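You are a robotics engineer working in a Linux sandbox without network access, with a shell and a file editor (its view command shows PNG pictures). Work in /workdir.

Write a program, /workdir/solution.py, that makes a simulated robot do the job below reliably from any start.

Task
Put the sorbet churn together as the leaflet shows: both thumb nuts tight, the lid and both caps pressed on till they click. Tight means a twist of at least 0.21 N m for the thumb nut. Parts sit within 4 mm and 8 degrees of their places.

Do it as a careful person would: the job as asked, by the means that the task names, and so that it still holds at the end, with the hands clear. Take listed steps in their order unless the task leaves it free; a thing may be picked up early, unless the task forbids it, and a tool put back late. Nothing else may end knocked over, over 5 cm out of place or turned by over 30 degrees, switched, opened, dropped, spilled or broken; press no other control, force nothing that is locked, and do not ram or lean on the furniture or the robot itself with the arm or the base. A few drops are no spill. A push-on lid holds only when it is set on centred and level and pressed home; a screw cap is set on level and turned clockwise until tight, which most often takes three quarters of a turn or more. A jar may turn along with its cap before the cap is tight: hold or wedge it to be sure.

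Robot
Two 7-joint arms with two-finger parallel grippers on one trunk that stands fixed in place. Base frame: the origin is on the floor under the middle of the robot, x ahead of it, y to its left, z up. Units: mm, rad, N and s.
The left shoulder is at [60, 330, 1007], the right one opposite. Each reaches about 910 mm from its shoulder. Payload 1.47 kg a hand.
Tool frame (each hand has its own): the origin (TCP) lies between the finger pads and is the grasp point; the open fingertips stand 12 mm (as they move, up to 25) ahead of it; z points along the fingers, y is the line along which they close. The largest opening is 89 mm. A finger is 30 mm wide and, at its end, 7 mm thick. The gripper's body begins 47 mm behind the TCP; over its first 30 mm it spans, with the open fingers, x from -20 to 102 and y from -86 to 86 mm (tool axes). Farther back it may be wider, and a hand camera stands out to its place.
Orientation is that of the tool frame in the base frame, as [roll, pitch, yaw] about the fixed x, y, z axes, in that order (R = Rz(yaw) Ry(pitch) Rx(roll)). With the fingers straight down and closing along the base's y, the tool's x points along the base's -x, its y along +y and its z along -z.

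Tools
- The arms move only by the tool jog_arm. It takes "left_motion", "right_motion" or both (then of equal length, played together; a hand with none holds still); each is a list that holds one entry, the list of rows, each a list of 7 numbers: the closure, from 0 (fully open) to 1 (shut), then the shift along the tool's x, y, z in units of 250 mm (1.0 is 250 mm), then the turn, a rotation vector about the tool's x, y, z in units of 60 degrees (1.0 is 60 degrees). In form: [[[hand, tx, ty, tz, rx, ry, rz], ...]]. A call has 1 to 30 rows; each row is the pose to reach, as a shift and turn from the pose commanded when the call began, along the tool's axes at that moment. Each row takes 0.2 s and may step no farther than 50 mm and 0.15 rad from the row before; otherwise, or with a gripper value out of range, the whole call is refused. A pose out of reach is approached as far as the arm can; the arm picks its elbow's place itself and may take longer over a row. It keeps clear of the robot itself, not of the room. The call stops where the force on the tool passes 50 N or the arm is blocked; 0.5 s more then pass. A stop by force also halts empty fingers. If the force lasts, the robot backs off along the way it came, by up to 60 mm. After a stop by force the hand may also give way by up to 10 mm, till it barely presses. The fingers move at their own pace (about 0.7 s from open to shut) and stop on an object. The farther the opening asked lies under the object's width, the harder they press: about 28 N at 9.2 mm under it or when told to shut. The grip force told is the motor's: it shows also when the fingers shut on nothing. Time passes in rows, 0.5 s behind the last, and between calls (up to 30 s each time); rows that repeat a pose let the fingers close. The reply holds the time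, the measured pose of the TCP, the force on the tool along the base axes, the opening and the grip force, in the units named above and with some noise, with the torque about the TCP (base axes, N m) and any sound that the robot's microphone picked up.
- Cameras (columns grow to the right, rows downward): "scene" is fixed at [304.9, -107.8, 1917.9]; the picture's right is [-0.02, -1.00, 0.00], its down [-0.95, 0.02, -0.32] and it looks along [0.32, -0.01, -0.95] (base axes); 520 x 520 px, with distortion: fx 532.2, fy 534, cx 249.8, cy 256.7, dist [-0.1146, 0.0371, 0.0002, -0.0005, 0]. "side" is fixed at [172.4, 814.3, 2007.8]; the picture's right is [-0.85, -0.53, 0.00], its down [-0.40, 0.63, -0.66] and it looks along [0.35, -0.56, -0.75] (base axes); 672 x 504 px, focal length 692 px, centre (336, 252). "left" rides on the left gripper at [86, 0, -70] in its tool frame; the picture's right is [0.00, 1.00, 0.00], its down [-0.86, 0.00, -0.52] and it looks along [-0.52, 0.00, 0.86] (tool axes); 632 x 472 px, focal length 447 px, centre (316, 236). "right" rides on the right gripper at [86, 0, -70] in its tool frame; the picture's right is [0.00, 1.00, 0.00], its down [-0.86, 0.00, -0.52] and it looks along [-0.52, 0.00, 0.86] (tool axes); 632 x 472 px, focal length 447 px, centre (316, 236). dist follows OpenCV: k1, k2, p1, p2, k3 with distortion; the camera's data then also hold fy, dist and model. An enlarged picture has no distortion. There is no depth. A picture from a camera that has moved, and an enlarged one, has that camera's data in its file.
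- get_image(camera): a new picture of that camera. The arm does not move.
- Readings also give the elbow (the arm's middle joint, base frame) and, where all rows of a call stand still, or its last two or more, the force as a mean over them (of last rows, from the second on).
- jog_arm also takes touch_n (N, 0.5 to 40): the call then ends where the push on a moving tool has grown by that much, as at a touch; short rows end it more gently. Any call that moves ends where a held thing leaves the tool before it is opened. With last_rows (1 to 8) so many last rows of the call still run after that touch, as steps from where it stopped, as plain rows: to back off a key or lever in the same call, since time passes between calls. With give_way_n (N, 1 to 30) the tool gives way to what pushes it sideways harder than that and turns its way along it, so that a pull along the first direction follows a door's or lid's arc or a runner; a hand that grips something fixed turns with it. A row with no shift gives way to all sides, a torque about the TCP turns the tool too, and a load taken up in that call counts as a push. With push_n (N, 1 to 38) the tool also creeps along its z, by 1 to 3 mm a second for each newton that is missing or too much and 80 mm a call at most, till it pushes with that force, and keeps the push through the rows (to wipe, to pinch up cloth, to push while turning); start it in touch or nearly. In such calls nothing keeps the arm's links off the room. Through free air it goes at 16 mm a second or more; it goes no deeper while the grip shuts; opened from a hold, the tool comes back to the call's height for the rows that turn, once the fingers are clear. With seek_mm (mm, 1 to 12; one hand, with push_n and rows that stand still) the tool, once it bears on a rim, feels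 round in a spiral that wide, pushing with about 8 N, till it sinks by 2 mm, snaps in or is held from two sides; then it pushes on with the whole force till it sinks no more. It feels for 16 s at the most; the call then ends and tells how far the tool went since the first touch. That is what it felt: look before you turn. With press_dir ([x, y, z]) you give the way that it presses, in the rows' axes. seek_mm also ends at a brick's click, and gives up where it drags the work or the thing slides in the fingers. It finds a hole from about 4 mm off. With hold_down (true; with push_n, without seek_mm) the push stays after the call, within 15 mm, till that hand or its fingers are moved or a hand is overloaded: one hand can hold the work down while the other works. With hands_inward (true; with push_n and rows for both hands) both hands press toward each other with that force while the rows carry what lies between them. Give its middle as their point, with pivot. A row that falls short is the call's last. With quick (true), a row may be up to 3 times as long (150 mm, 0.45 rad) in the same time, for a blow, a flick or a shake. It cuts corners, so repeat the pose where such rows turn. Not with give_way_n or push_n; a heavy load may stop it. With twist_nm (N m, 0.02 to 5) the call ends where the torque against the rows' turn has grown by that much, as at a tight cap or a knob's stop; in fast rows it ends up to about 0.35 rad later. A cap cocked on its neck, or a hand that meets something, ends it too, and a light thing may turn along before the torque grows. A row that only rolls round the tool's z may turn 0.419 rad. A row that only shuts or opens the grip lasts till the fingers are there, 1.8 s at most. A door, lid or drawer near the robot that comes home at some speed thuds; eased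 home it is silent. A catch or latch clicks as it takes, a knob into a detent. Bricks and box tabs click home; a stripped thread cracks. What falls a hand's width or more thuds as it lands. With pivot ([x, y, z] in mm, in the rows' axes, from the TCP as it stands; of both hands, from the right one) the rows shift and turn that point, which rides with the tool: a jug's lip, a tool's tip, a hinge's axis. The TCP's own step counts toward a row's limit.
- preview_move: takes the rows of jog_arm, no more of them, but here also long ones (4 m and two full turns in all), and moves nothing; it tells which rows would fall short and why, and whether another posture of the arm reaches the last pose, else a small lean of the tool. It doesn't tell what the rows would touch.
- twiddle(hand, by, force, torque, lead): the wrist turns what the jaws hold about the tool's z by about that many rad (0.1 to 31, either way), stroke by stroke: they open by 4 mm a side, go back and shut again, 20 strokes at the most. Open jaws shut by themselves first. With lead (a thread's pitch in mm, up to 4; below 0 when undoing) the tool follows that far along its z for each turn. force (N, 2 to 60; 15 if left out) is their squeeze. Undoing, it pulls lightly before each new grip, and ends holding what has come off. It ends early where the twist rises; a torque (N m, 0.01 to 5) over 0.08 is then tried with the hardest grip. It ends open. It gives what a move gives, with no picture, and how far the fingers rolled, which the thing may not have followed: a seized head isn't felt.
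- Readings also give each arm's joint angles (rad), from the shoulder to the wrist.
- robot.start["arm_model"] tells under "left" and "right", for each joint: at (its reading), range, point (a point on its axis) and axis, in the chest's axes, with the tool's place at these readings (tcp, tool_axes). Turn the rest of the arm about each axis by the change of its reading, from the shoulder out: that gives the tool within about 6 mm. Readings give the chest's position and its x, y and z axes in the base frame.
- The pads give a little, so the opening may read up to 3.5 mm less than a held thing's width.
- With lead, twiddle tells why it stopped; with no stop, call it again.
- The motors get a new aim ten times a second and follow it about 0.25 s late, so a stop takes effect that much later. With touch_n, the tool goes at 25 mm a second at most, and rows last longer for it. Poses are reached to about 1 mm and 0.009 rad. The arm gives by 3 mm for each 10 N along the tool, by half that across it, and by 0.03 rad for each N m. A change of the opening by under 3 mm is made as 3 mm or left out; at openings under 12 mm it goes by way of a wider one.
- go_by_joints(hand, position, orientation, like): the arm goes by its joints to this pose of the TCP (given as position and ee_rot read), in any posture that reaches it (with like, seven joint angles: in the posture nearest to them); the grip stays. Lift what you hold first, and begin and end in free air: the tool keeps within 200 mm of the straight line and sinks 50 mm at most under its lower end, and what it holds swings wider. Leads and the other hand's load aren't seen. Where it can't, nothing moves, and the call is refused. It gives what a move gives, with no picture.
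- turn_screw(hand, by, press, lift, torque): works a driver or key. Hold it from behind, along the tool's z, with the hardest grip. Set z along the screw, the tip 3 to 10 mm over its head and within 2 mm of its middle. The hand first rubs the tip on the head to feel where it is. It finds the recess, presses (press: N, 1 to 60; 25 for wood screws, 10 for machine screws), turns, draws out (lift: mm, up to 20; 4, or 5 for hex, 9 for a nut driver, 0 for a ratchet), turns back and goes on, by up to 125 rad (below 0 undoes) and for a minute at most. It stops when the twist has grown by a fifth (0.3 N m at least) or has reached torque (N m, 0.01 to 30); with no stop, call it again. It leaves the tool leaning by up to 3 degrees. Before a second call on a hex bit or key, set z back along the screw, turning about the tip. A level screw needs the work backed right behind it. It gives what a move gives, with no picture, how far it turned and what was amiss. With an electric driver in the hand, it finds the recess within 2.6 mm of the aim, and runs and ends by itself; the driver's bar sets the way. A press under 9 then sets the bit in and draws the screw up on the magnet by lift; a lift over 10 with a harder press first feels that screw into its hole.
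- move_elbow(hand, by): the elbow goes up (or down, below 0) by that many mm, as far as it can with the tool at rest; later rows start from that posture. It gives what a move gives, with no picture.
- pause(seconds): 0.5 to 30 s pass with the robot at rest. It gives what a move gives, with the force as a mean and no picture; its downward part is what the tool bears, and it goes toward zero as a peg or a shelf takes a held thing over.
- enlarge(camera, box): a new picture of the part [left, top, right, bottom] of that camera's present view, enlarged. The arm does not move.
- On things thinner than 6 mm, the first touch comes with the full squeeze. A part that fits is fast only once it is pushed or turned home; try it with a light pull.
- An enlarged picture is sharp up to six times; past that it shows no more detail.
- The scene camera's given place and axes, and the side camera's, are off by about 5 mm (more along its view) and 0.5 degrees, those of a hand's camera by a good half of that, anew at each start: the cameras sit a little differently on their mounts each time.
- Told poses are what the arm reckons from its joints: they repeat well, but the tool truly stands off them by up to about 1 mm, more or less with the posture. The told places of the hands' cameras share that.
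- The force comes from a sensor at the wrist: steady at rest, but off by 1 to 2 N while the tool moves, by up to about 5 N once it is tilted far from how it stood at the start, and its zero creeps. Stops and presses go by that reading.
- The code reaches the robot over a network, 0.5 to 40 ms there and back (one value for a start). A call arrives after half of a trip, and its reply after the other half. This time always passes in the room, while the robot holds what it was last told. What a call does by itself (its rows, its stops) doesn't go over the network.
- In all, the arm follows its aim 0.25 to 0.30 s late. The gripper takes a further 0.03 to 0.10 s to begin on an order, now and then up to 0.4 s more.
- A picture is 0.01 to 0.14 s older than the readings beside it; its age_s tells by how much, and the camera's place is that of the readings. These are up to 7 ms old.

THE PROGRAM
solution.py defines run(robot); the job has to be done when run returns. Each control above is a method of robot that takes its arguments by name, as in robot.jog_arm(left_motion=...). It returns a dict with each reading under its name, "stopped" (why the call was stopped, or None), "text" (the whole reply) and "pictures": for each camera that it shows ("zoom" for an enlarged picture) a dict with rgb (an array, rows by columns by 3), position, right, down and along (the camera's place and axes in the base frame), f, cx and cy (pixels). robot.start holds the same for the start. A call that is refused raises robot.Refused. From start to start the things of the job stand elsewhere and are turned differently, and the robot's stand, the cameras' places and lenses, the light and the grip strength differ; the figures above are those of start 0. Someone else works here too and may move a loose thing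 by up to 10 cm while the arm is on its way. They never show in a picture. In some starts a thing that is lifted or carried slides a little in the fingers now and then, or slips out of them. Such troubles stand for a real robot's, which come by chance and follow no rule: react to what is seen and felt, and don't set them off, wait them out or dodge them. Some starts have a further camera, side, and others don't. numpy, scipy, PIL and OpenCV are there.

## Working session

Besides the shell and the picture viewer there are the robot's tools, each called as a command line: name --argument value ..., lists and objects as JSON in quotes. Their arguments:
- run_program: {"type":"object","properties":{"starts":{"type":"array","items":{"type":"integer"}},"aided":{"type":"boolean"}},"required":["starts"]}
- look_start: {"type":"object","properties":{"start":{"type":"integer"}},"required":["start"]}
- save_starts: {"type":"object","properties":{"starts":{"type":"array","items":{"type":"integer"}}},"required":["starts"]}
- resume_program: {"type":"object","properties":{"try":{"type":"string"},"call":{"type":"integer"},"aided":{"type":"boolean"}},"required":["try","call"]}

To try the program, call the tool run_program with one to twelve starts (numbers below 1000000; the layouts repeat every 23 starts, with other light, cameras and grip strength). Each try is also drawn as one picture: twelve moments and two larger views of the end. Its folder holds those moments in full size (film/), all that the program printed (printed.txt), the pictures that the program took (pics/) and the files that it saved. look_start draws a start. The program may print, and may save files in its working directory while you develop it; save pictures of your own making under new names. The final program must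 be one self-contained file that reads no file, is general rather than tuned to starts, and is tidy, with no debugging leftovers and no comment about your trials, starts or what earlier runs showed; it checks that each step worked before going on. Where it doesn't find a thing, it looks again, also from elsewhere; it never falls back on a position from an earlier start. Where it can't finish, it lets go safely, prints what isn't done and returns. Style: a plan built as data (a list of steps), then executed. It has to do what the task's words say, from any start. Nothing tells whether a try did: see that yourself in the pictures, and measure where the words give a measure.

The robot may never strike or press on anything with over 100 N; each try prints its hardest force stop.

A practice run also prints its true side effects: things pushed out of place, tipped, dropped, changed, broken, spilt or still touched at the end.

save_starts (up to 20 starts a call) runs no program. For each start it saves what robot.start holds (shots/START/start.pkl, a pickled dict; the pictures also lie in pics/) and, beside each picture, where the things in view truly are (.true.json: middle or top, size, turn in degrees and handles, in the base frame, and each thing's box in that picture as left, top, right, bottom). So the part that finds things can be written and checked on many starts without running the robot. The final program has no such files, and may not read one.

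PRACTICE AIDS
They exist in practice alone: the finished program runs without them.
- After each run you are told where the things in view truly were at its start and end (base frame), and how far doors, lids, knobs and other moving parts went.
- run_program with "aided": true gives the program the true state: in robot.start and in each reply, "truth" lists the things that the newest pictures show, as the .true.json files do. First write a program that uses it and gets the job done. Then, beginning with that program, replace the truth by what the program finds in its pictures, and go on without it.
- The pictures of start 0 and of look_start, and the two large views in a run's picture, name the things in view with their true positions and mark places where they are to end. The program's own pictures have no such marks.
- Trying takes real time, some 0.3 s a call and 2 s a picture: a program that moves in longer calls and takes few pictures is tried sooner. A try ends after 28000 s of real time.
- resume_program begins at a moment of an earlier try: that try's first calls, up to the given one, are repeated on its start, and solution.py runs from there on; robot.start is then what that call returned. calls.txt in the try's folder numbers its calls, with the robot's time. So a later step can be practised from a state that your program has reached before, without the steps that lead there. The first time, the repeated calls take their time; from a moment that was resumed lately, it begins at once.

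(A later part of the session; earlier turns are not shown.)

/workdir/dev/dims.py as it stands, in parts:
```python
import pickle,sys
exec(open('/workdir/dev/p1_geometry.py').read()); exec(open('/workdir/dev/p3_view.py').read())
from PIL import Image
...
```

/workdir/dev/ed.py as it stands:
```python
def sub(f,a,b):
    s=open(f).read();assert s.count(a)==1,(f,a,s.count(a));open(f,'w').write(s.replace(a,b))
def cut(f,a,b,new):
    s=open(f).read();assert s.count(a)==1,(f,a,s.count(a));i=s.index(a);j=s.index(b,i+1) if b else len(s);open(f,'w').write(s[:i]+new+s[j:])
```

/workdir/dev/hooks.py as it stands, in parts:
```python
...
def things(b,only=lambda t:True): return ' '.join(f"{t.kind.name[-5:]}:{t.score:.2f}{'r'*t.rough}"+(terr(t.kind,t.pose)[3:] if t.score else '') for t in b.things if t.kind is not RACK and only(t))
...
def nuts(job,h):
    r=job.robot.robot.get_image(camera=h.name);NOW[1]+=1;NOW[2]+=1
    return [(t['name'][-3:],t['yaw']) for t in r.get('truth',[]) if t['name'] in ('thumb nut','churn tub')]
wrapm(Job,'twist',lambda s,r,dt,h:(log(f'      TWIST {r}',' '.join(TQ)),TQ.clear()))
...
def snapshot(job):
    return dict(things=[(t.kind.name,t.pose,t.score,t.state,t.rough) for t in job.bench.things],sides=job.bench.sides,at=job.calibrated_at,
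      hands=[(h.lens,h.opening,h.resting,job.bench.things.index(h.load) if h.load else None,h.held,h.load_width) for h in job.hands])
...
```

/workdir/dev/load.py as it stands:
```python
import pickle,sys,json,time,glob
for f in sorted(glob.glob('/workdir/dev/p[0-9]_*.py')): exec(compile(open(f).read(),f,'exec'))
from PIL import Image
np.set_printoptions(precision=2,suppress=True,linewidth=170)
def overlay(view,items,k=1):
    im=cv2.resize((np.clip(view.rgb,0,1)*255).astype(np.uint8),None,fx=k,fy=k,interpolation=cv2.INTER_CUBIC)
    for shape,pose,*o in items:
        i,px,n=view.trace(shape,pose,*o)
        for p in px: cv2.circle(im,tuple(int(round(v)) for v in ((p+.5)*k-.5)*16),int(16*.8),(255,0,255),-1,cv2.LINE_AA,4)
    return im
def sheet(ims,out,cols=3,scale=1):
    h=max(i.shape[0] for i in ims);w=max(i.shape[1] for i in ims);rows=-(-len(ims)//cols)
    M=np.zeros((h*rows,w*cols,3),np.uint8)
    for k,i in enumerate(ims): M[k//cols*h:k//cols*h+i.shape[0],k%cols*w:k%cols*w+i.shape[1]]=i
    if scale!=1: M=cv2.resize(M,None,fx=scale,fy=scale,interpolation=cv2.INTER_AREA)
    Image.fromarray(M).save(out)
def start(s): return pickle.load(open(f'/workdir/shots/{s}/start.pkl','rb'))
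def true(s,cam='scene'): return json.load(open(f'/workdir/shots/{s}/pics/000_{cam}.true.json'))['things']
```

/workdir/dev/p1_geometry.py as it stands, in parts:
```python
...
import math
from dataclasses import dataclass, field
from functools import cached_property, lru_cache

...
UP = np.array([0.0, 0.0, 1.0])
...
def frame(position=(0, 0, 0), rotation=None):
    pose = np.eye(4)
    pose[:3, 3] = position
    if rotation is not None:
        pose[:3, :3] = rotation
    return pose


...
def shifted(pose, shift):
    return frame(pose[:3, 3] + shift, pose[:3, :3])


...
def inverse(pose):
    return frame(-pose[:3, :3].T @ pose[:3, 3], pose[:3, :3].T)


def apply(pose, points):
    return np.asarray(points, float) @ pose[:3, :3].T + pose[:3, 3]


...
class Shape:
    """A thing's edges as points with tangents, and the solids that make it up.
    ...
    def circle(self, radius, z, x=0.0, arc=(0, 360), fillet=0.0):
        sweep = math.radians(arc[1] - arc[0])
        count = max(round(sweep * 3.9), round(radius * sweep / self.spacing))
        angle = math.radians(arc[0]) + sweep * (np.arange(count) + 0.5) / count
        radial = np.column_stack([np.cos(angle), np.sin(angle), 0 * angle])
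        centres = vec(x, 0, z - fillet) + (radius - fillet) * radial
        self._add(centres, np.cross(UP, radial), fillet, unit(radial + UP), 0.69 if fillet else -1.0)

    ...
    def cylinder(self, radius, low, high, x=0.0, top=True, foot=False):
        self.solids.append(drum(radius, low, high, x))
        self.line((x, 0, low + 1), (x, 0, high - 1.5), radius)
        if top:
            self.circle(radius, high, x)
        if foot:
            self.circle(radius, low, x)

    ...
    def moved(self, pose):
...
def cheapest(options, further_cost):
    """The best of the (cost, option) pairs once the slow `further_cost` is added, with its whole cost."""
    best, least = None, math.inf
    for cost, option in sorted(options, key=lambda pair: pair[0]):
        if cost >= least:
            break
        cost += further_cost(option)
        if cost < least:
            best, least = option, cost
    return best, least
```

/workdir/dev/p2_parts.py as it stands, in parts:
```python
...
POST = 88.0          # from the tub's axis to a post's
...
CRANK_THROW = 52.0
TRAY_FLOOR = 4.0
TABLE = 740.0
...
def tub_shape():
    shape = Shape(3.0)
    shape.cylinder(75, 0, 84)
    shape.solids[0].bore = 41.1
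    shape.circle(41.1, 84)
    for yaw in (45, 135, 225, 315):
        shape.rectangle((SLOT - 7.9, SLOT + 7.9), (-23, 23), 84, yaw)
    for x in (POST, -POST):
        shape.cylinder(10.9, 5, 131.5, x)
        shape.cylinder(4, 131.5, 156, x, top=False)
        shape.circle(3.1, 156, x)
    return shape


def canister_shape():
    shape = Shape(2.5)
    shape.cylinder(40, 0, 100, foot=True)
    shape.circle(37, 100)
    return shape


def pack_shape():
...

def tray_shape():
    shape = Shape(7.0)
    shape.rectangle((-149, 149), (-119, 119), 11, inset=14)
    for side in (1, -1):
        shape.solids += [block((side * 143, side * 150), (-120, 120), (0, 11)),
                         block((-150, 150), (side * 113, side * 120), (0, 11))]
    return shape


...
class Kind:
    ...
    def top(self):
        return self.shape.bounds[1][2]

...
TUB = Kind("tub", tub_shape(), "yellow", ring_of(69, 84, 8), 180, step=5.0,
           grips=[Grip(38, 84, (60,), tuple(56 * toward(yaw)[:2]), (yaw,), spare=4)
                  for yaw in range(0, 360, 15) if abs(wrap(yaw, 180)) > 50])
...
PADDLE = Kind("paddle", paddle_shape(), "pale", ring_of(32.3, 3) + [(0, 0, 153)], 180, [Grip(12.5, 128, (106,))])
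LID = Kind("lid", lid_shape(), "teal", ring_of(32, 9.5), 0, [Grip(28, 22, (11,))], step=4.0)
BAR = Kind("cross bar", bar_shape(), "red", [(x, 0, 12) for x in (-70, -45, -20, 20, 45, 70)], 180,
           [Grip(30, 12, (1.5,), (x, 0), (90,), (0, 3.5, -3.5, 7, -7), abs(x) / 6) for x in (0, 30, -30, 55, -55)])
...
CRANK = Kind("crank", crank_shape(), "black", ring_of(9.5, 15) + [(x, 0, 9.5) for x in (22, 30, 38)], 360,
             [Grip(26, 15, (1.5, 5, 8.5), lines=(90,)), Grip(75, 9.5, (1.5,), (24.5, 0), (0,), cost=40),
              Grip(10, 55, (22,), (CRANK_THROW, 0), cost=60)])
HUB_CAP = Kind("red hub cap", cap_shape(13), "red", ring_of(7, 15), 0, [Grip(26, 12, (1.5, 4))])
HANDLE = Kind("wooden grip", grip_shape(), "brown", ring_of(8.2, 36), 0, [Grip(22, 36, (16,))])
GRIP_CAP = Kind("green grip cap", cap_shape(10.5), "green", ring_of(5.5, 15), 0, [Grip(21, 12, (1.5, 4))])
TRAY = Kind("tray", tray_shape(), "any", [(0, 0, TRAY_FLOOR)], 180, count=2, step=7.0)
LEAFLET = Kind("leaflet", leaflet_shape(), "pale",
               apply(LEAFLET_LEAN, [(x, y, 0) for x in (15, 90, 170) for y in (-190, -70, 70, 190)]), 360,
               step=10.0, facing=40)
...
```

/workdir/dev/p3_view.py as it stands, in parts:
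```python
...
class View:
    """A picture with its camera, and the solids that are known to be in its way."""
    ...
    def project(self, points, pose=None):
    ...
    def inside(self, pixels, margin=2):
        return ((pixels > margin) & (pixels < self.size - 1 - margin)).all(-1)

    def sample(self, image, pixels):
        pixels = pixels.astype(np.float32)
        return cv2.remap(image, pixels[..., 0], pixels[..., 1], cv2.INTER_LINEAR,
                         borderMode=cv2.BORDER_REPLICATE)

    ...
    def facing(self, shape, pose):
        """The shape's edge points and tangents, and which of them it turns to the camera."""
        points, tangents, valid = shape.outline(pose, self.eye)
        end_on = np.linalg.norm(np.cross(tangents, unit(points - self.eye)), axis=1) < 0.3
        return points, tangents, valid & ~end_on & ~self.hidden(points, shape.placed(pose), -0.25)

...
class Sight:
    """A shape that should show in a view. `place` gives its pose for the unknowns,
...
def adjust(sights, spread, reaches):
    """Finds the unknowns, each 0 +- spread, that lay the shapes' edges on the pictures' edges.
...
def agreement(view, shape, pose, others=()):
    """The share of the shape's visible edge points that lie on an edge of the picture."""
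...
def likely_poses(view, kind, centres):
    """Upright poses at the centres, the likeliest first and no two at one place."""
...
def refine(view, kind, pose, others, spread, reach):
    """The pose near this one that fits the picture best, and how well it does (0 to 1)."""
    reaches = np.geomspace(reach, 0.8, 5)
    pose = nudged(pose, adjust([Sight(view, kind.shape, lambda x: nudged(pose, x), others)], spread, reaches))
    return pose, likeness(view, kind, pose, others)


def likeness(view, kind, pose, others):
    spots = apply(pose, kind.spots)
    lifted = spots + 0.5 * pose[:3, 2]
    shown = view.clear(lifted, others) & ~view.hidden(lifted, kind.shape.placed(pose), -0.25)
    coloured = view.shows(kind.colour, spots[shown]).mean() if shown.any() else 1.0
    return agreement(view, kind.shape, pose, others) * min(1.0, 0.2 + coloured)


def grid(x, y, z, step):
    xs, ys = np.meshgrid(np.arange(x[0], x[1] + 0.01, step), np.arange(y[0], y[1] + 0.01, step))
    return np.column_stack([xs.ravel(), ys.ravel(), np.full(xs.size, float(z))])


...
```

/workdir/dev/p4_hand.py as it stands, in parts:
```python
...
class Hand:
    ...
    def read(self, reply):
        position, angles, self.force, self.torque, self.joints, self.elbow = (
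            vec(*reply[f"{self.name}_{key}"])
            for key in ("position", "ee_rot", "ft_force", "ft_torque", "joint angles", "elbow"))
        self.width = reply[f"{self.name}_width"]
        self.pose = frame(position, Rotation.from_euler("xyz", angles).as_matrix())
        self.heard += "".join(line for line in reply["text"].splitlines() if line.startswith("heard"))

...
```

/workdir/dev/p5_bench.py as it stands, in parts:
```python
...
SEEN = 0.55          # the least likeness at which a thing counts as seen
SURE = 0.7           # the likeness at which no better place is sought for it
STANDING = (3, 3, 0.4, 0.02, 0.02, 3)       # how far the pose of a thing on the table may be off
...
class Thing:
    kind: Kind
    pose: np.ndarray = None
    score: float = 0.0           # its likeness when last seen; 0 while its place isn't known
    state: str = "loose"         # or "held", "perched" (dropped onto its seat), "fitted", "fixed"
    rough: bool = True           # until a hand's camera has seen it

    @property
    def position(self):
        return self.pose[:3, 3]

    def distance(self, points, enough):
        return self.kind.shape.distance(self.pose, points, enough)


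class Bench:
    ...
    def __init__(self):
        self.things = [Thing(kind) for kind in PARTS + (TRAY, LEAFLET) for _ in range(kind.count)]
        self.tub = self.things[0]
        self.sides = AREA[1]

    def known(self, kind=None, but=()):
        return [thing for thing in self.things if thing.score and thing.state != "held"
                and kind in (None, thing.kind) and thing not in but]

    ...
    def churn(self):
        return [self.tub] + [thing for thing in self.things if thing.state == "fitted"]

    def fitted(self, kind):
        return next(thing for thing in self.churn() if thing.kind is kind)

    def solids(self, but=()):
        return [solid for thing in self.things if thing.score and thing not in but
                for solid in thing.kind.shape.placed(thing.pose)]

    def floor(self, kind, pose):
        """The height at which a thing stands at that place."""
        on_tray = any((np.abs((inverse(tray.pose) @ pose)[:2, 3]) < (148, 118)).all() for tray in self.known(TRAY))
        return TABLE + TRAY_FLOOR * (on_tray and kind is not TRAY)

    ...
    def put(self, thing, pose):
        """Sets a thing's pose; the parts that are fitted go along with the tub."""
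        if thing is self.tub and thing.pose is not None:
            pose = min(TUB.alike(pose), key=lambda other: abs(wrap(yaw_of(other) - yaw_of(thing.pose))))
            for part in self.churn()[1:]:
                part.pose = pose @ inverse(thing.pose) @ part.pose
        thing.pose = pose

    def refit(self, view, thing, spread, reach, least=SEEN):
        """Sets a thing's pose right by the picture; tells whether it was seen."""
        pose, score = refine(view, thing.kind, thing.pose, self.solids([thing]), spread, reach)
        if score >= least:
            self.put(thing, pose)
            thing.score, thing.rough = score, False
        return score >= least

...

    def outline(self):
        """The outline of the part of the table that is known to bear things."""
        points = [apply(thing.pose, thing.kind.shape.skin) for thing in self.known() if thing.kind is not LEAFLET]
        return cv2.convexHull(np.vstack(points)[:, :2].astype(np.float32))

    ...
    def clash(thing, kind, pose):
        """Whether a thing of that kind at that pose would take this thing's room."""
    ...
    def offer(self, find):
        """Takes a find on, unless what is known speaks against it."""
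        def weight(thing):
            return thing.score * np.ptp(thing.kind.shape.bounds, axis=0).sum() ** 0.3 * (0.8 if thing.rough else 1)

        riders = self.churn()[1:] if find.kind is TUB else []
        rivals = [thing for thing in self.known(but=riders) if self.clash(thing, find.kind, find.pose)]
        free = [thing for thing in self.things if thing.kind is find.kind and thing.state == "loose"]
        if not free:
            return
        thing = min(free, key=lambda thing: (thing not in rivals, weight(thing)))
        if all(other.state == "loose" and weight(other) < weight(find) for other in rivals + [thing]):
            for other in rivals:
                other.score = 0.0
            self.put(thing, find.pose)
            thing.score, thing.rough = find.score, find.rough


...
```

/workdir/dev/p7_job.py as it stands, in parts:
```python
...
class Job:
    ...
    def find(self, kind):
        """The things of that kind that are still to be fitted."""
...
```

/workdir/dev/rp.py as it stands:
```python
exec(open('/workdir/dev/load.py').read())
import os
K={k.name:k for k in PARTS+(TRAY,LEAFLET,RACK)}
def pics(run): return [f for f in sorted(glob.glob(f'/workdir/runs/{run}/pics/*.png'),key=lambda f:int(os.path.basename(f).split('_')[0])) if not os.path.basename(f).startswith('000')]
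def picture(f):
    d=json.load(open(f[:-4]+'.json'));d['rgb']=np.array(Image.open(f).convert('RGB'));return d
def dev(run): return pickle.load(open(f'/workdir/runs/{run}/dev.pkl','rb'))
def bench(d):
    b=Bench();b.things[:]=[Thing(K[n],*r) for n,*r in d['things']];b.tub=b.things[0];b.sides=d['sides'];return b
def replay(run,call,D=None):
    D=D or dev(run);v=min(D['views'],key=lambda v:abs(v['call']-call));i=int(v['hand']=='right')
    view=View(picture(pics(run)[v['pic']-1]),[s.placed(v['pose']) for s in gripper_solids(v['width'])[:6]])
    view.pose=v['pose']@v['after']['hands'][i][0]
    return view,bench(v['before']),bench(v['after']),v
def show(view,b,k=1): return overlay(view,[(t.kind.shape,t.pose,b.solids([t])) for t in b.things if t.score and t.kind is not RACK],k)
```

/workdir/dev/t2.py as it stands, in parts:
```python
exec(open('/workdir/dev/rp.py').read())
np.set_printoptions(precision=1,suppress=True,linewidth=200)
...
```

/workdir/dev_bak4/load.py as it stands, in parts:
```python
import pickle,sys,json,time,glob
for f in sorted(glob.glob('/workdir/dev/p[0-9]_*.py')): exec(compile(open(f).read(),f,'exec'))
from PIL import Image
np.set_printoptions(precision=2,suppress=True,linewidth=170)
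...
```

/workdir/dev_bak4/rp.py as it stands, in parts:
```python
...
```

View /tmp/a.png

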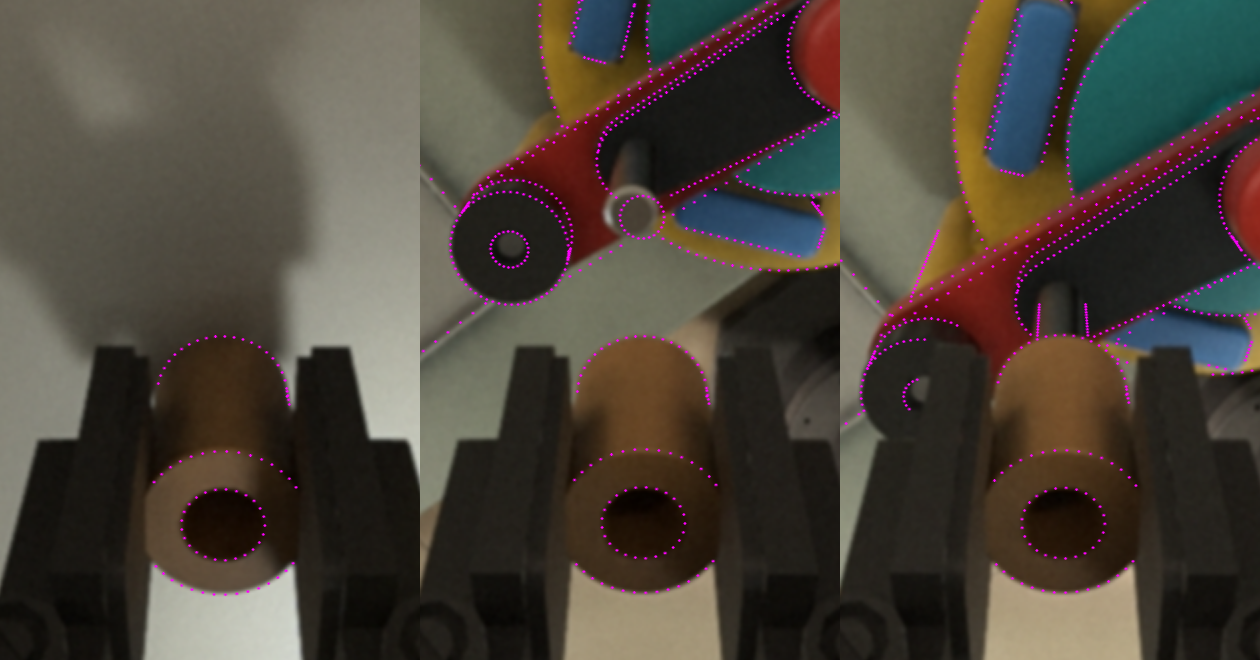

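```bash
cd /workdir/dev; cat > t.py <<'EOF'
exec(open('/workdir/dev/rp.py').read())
# rectify the pack's far face and the peg tops
ims=[]
for run,call in (('021_start25',343),('021_start32',157),('021_start37',163)):
    view,b0,b,v=replay(run,call);h=v['after']['hands'][int(v['hand']=='right')];pose=v['pose']@h[4]
    side=np.sign(apply(inverse(pose),view.eye)[1])
    xs,zs=np.meshgrid(np.arange(-26,26,.2),np.arange(96,-4,-.2))
    P=apply(pose,np.stack([xs,0*xs+7*side,zs],-1));im=view.sample(view.rgb,view.project(P))
    g=im.mean(2);col=g[:,110:150].mean(1);d=col-cv2.GaussianBlur(col[:,None],(0,0),10)[:,0]
    pk=[i for i in range(30,400) if d[i]==d[i-15:i+15].min() and d[i]<-.006];print(v['call'],[round(zs[i,0],1) for i in pk])
    for i in pk:
        r=g[i-1:i+2].mean(0)-(g[i-14]+g[i+14])/2;w=np.flatnonzero(r<r[100:160].mean()/2);print('  ',xs[0,w[w>40][0]].round(1),xs[0,w[w<220][-1]].round(1),(d[i-10:i+10]<d[i]/2).sum()*.2)
    ims.append((np.clip(im*1.6,0,1)*255).astype(np.uint8))
sheet(ims,'/tmp/a.png',3)
EOF
python3 t.py; grep -h "refit crank" ../runs/02[01]_*/log.txt | awk '{print $NF}' | sort | uniq -c | sort -rn | head -5
```

```text
343 [np.float64(65.8), np.float64(45.4), np.float64(24.0), np.float64(17.2)]
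   -14.0 11.8 2.6
   -14.0 13.8 2.8000000000000003
   -14.0 13.8 2.8000000000000003
   -17.8 17.8 3.0
157 [np.float64(64.8), np.float64(44.6), np.float64(24.4)]
   -13.6 14.0 2.8000000000000003
   -13.8 14.0 2.4000000000000004
   -13.8 14.0 1.4000000000000001
163 [np.float64(89.6), np.float64(66.0), np.float64(45.4), np.float64(24.0), np.float64(17.6)]
   -17.8 14.8 1.4000000000000001
   -13.8 13.4 2.8000000000000003
   -14.0 13.6 2.6
   -14.2 13.6 2.8000000000000003
   -17.8 17.8 2.8000000000000003
     33 T2
```

```bash
cd /workdir/dev; for r in ../runs/021_start*; do grep -m2 "^ *[0-9]* #[0-9]* *[0-9]*s tub" $r/log.txt | grep -o "tray:[0-9.]*r\?" | tr '\n' ' '; echo $r; done; cat > t.py <<'EOF'
exec(open('/workdir/dev/rp.py').read())
run='021_start23';D=dev(run);P=pics(run)
b=bench(D['states'][min(k for k in D['states'] if k>0)][1])
ims=[show(View(picture(P[0])),b)]
for v in D['views'][:4]: 
    view,_,b,_=replay(run,v['call'],D);ims.append(show(view,b))
sheet(ims[:4],'/tmp/a.png',2,0.9);print([(t.position,t.score) for t in b.things if t.kind is TRAY and t.pose is not None])
EOF
python3 t.py
```

```text
tray:0.71r tray:0.66r tray:1.00 tray:0.99 ../runs/021_start23
tray:0.71r tray:0.67r tray:1.00 tray:0.99 ../runs/021_start25
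tray:0.91r tray:0.74r tray:1.00 tray:0.98 ../runs/021_start26
tray:0.64r tray:0.66r tray:1.00 tray:1.00 ../runs/021_start27
tray:0.75r tray:0.77r tray:1.00 tray:1.00 ../runs/021_start28
tray:0.85r tray:0.82r tray:0.87 tray:1.00 ../runs/021_start30
tray:0.68r tray:0.74r tray:1.00 tray:1.00 ../runs/021_start32
tray:0.73r tray:0.68r tray:1.00 tray:0.98 ../runs/021_start34
tray:0.93r tray:0.85r tray:1.00 tray:1.00 ../runs/021_start37
tray:0.76r tray:0.69r tray:0.99 tray:0.79 ../runs/021_start38
tray:0.73r tray:0.71r tray:1.00 tray:0.99 ../runs/021_start41
tray:0.91r tray:0.67r tray:1.00 tray:1.00 ../runs/021_start42
[(array([1017.23,   16.87,  740.  ]), 0.7110963463783264), (array([ 705.16, -419.82,  740.04]), 0.9921259880065918)]
```

View /tmp/a.png

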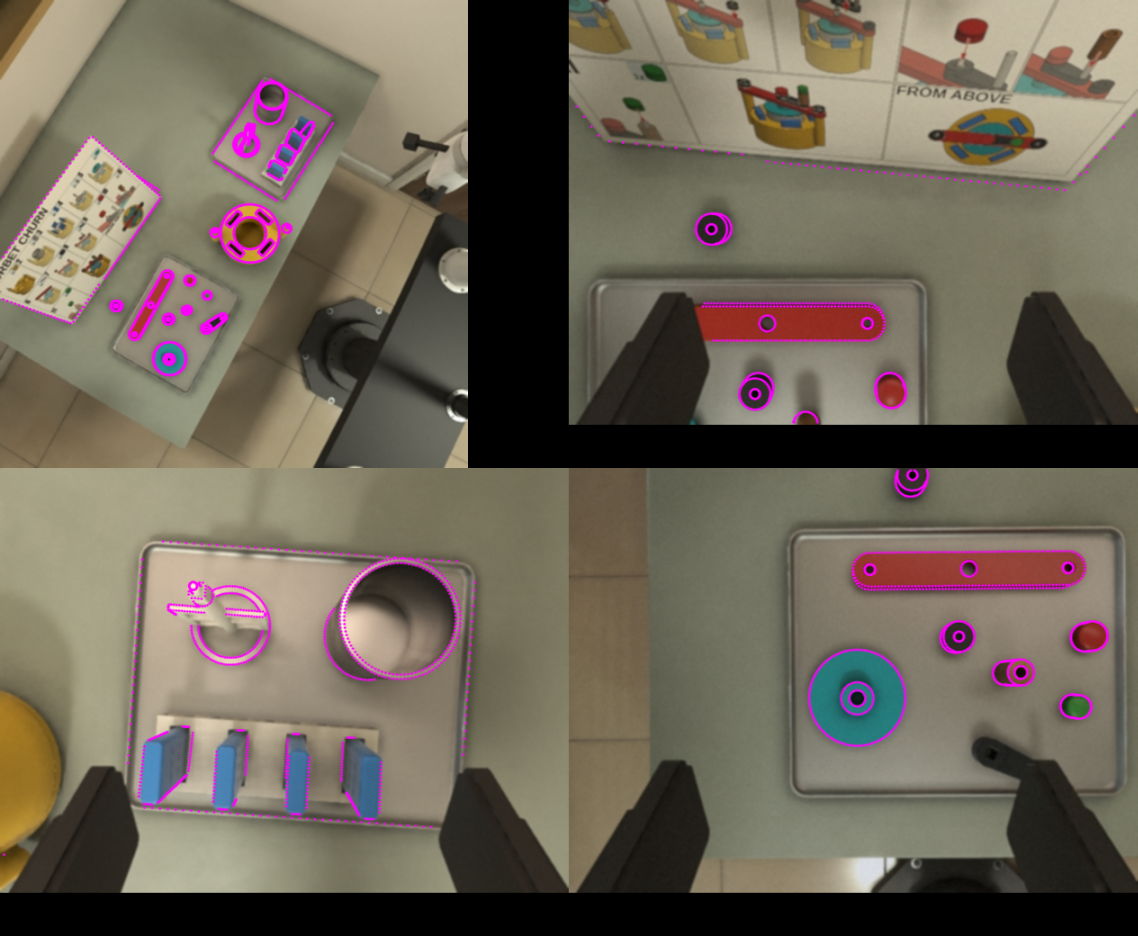

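```bash
cd /workdir/dev
python3 - <<'EOF'
exec(open('ed.py').read())
f='p1_geometry.py'
sub(f,'from dataclasses import dataclass, field\n','from dataclasses import dataclass, field, replace\n')
sub(f,'''        return shape



def cheapest''','''        return shape

    def joined(self, others):
        shape = Shape(self.spacing)
        shape.solids = [solid for each in (self, *others) for solid in each.solids]
        shape.edges = np.vstack([each.edges for each in (self, *others)])
        return shape


def cheapest''')
sub(f,'    return best, least\n','    return best, least\n\n')
f='p2_parts.py'
sub(f,'def tray_shape():','''def peg_shape(radius):
    """The chamfered end of a stud, pin or shaft; its origin is the middle of its top."""
    shape = Shape(0.7)
    shape.cylinder(radius, -8, -0.9)
    shape.circle(radius - 0.9, 0)
    return shape


def tray_shape():''')
f='p3_view.py'
sub(f,'axis=1) < 0.3\n','axis=1) < 0.12\n')
sub(f,'def grid(x, y, z, step):','''def find_peg(view, radius, top, others):
    """How far the end of an upright peg stands from the point `top`."""
    shape, finds = peg_shape(radius), []
    for guess in grid((-2, 2), (-2, 2), 0, 1):
        sight = Sight(view, shape, lambda x, guess=guess: frame(top + guess + (*x, 0)), others)
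        pose = sight.place(adjust([sight], (1, 1), (0.6, 0.5, 0.4)))
        off = pose[:3, 3] - top
        finds.append((agreement(view, shape, pose, others) - 0.03 * off @ off, off))
    score, off = max(finds, key=lambda find: find[0])
    return off * (score > 0.4)


def grid(x, y, z, step):''')
f='p5_bench.py'
sub(f,'''AREA = ''','''ASKEW = (4, 4, 4, 6, 6, 5)                  # the same for one that may rest on something else
AREA = ''')
sub(f,'''    rough: bool = True           # until a hand's camera has seen it
''','''    rough: bool = True           # until a hand's camera has seen it
    askew: bool = False          # it does not stand flat on the table or a tray
''')
sub(f,'PARTS + (TRAY, LEAFLET)','PARTS + (LEAFLET, TRAY)')
cut(f,'    def refit(','    def outline(self):','''    def model(self, kind):
        """What a thing of that kind looks like: the tub is taken with the parts that are on it."""
        parts = [part.kind.shape.moved(inverse(self.tub.pose) @ part.pose) for part in self.churn()[1:]]
        return replace(TUB, shape=TUB.shape.joined(parts), period=360) if kind is TUB and parts else kind

    def around(self, thing):
        """The solids that may hide a thing."""
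        return self.solids(self.churn() if thing is self.tub else [thing])

    def accept(self, thing, pose, score, least=SEEN):
        if score >= least:
            self.put(thing, pose)
            thing.score, thing.rough = score, False
        return score >= least

    def refit(self, view, thing, spread, reach, least=SEEN):
        """Sets a thing's pose right by the picture; tells whether it was seen."""
        kind = self.model(thing.kind)
        return self.accept(thing, *refine(view, kind, thing.pose, self.around(thing), spread, reach), least)

    def review(self, view):
        """Brings the loose things in view up to date, and forgets those that aren't where they were."""
        for thing in self.known():
            kind, is_tub = thing.kind, thing is self.tub
            if thing.state != "loose":
                continue
            exposure = view.exposure(self.model(kind).shape, thing.pose, self.around(thing))
            if exposure < (0.04 if is_tub else 0.35):
                continue
            if kind.grips and not is_tub and not thing.askew:
                thing.pose = shifted(thing.pose, (self.floor(kind, thing.pose) - thing.position[2]) * UP)
            if not thing.rough and self.refit(view, thing, ASKEW if thing.askew else STANDING, 3.0, SURE):
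                continue
            if exposure < (0.15 if is_tub else 0.55) or self.accept(thing, *self.search_near(view, thing)[0]):
                continue
            if kind.grips and not is_tub and self.refit(view, thing, ASKEW, 5.0, SURE + 0.1):
                thing.askew = True
            elif exposure > 0.3 and (thing.rough or kind.grips):
                thing.score = 0.0

    def search(self, view, kind, centres, count, others_at):
        """The likeliest poses of that kind at the centres, each with its likeness."""
        finds, model = [], self.model(kind)
        for pose in itertools.islice(likely_poses(view, model, centres), count):
            pose[2, 3] = self.floor(kind, pose)
            others = others_at(pose)
            pose, score = refine(view, model, pose, others, (5, 5, 0.4, 0.02, 0.02, 8), 1.5 * kind.step)
            if view.exposure(model.shape, pose) > 0.55 and view.exposure(model.shape, pose, others) > 0.3:
                finds.append((pose, score))
        return finds

    def search_near(self, view, thing, span=20):
        """Poses near a thing's own with their likeness, the best first."""
        (x, y, z), others = thing.position, self.around(thing)
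        centres = grid((x - span, x + span), (y - span, y + span), z, thing.kind.step)
        finds = [refine(view, self.model(thing.kind), thing.pose, others, STANDING, 6.0)]
        finds += self.search(view, thing.kind, centres, 4, lambda pose: others)
        return sorted(finds, key=lambda find: -find[1])

    def seek(self, view, kind, rough=False):
        """Searches the whole picture for things of that kind."""
        def others_at(pose):
            rivals = [thing for thing in self.known() if self.clash(thing, kind, pose)]
            return self.solids(rivals + self.churn() * (kind is TUB))

        centres = grid(*AREA, TABLE + TRAY_FLOOR / 2, kind.step)
        centres = centres[view.inside(view.project(centres), 10)]
        for pose, score in self.search(view, kind, centres, 6 + 3 * kind.count, others_at) if len(centres) else ():
            if score >= SEEN:
                self.offer(Thing(kind, pose, score, rough=rough))

''')
sub(f,'''            thing.score, thing.rough = find.score, find.rough
''','''            thing.score, thing.rough, thing.askew = find.score, find.rough, find.askew
''')
sub('hooks.py','(t.kind.name,t.pose,t.score,t.state,t.rough)','(t.kind.name,t.pose,t.score,t.state,t.rough,t.askew)')
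EOF
cat > t.py <<'EOF'
exec(open('/workdir/dev/rp.py').read())
np.set_printoptions(precision=1,suppress=True,linewidth=200)
ims=[];R=[]
for run in sorted(glob.glob('/workdir/runs/021_start*')):
    run=os.path.basename(run);D=dev(run);prev=None;k=0
    for v in D['views']:
        h=v['after']['hands'][int(v['hand']=='right')]
        if h[3] is None: k=0;continue
        k+=1;name=v['before']['things'][h[3]][0]
        if k!=2 or name not in ('thumb nut','wooden grip','green grip cap','red hub cap','crank','lid','cross bar'): continue
        view,b0,b,v=replay(run,v['call'],D);held=b.things[h[3]]
        t=time.time();ex=view.exposure(b.model(TUB).shape,b.tub.pose,b.around(b.tub));p,sc=refine(view,b.model(TUB),b.tub.pose,b.around(b.tub),STANDING,3.0);dt=time.time()-t
        if name=='thumb nut':
            b.put(b.tub,p);g=b.tub;r=4;top=min(apply(g.pose,[(POST,0,156),(-POST,0,156)]),key=lambda p:np.linalg.norm(p-held.position))
        elif 'grip' in name: g=b.fitted(CRANK);r=4.9;top=apply(g.pose,(CRANK_THROW,0,56));top[2]=740+146.5+56-1.8
        else: g=b.fitted(PADDLE);r=3;top=apply(g.pose,(0,0,153))
        o=b.solids([g]);off=find_peg(view,r,top,o);a=agreement(view,peg_shape(r),frame(top+off),o)
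        R.append((name[-5:],round(ex,2),round(sc,2),round(dt,2),round(a,2),off[:2]))
        c=view.project(top);K_=4;x0,y0=(c-22).astype(int)
        im=overlay(view,[(peg_shape(r),frame(top+off),o)],K_)[max(y0,0)*K_:(y0+44)*K_,max(x0,0)*K_:(x0+44)*K_];ims.append(im)
for n in dict.fromkeys(r[0] for r in R):
    q=[r for r in R if r[0]==n];print(n,'expo',min(r[1] for r in q),'churn',[r[2] for r in q],'dt',max(r[3] for r in q),'\n   peg',[r[4] for r in q],'off',[round(float(np.hypot(*r[5])),1) for r in q])
order=sorted(range(len(R)),key=lambda i:R[i][0]);sheet([ims[i] for i in order if R[i][0] in('b nut',' grip','p cap','b cap')],'/tmp/a.png',7)
EOF
python3 t.py 2>&1 | sed 's/np.float64//g'
```

```text
lid expo 0.57 churn [(0.67), 0.73, 0.85, 0.8, 0.84, 0.83, 0.82, 0.87] dt 0.26 
   peg [0.56, 0.58, 0.76, 0.63, 0.92, 0.69, 0.71, 0.85] off [0.4, 1.1, 0.8, 0.5, 0.4, 1.6, 1.1, 0.5]
s bar expo 0.3 churn [0.71, 0.88, (0.64), 0.84, 0.87, 0.78, 0.9, 0.9] dt 0.27 
   peg [0.55, 0.0, 0.62, 0.0, 0.0, 0.68, 0.0, 0.0] off [1.9, 0.0, 0.9, 0.0, 0.0, 1.1, 0.0, 0.0]
b nut expo 0.14 churn [0.65, 0.65, 0.67, 0.75, 0.83, 0.78, 0.74, 0.62, 0.68, 0.72, 0.8, 0.74, 0.7, 0.75, 0.7, (0.04), 0.76, 0.74] dt 0.32 
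   peg [0.59, 0.47, 0.55, 0.55, 0.78, 0.69, 0.81, 0.56, 0.65, 0.69, 0.68, 0.76, 0.69, 0.54, 0.64, 0.21, 0.73, 0.87] off [0.8, 0.2, 0.6, 0.3, 0.3, 1.0, 0.3, 0.1, 0.6, 0.4, 0.6, 0.3, 0.2, 0.7, 0.3, 0.0, 0.2, 0.5]
crank expo 0.49 churn [0.61, 0.73, 0.73, 0.81, 0.73, 0.79] dt 0.3 
   peg [0.56, 0.56, 0.77, 0.62, 0.0, 0.0] off [1.1, 1.5, 0.2, 1.3, 0.0, 0.0]
b cap expo 0.72 churn [0.61, 0.71, 0.6, 0.75, 0.74, 0.72] dt 0.37 
   peg [0.63, 0.54, 0.3, 0.78, 0.73, 0.84] off [1.1, 1.3, 0.0, 0.4, 0.1, 1.6]
 grip expo 0.78 churn [0.62, (0.56), 0.65, 0.58, (0.72), 0.75, (0.68)] dt 0.4 
   peg [0.74, 0.71, 0.66, 0.68, 0.86, 0.93, 0.98] off [1.3, 1.3, 1.9, 1.2, 1.2, 1.3, 1.1]
p cap expo 0.74 churn [(0.52), (0.62), 0.58, (0.7), (0.67), (0.78)] dt 0.4 
   peg [0.87, 0.94, 0.65, 0.95, 0.87, 0.96] off [1.0, 0.4, 1.5, 0.9, 0.9, 0.9]
```

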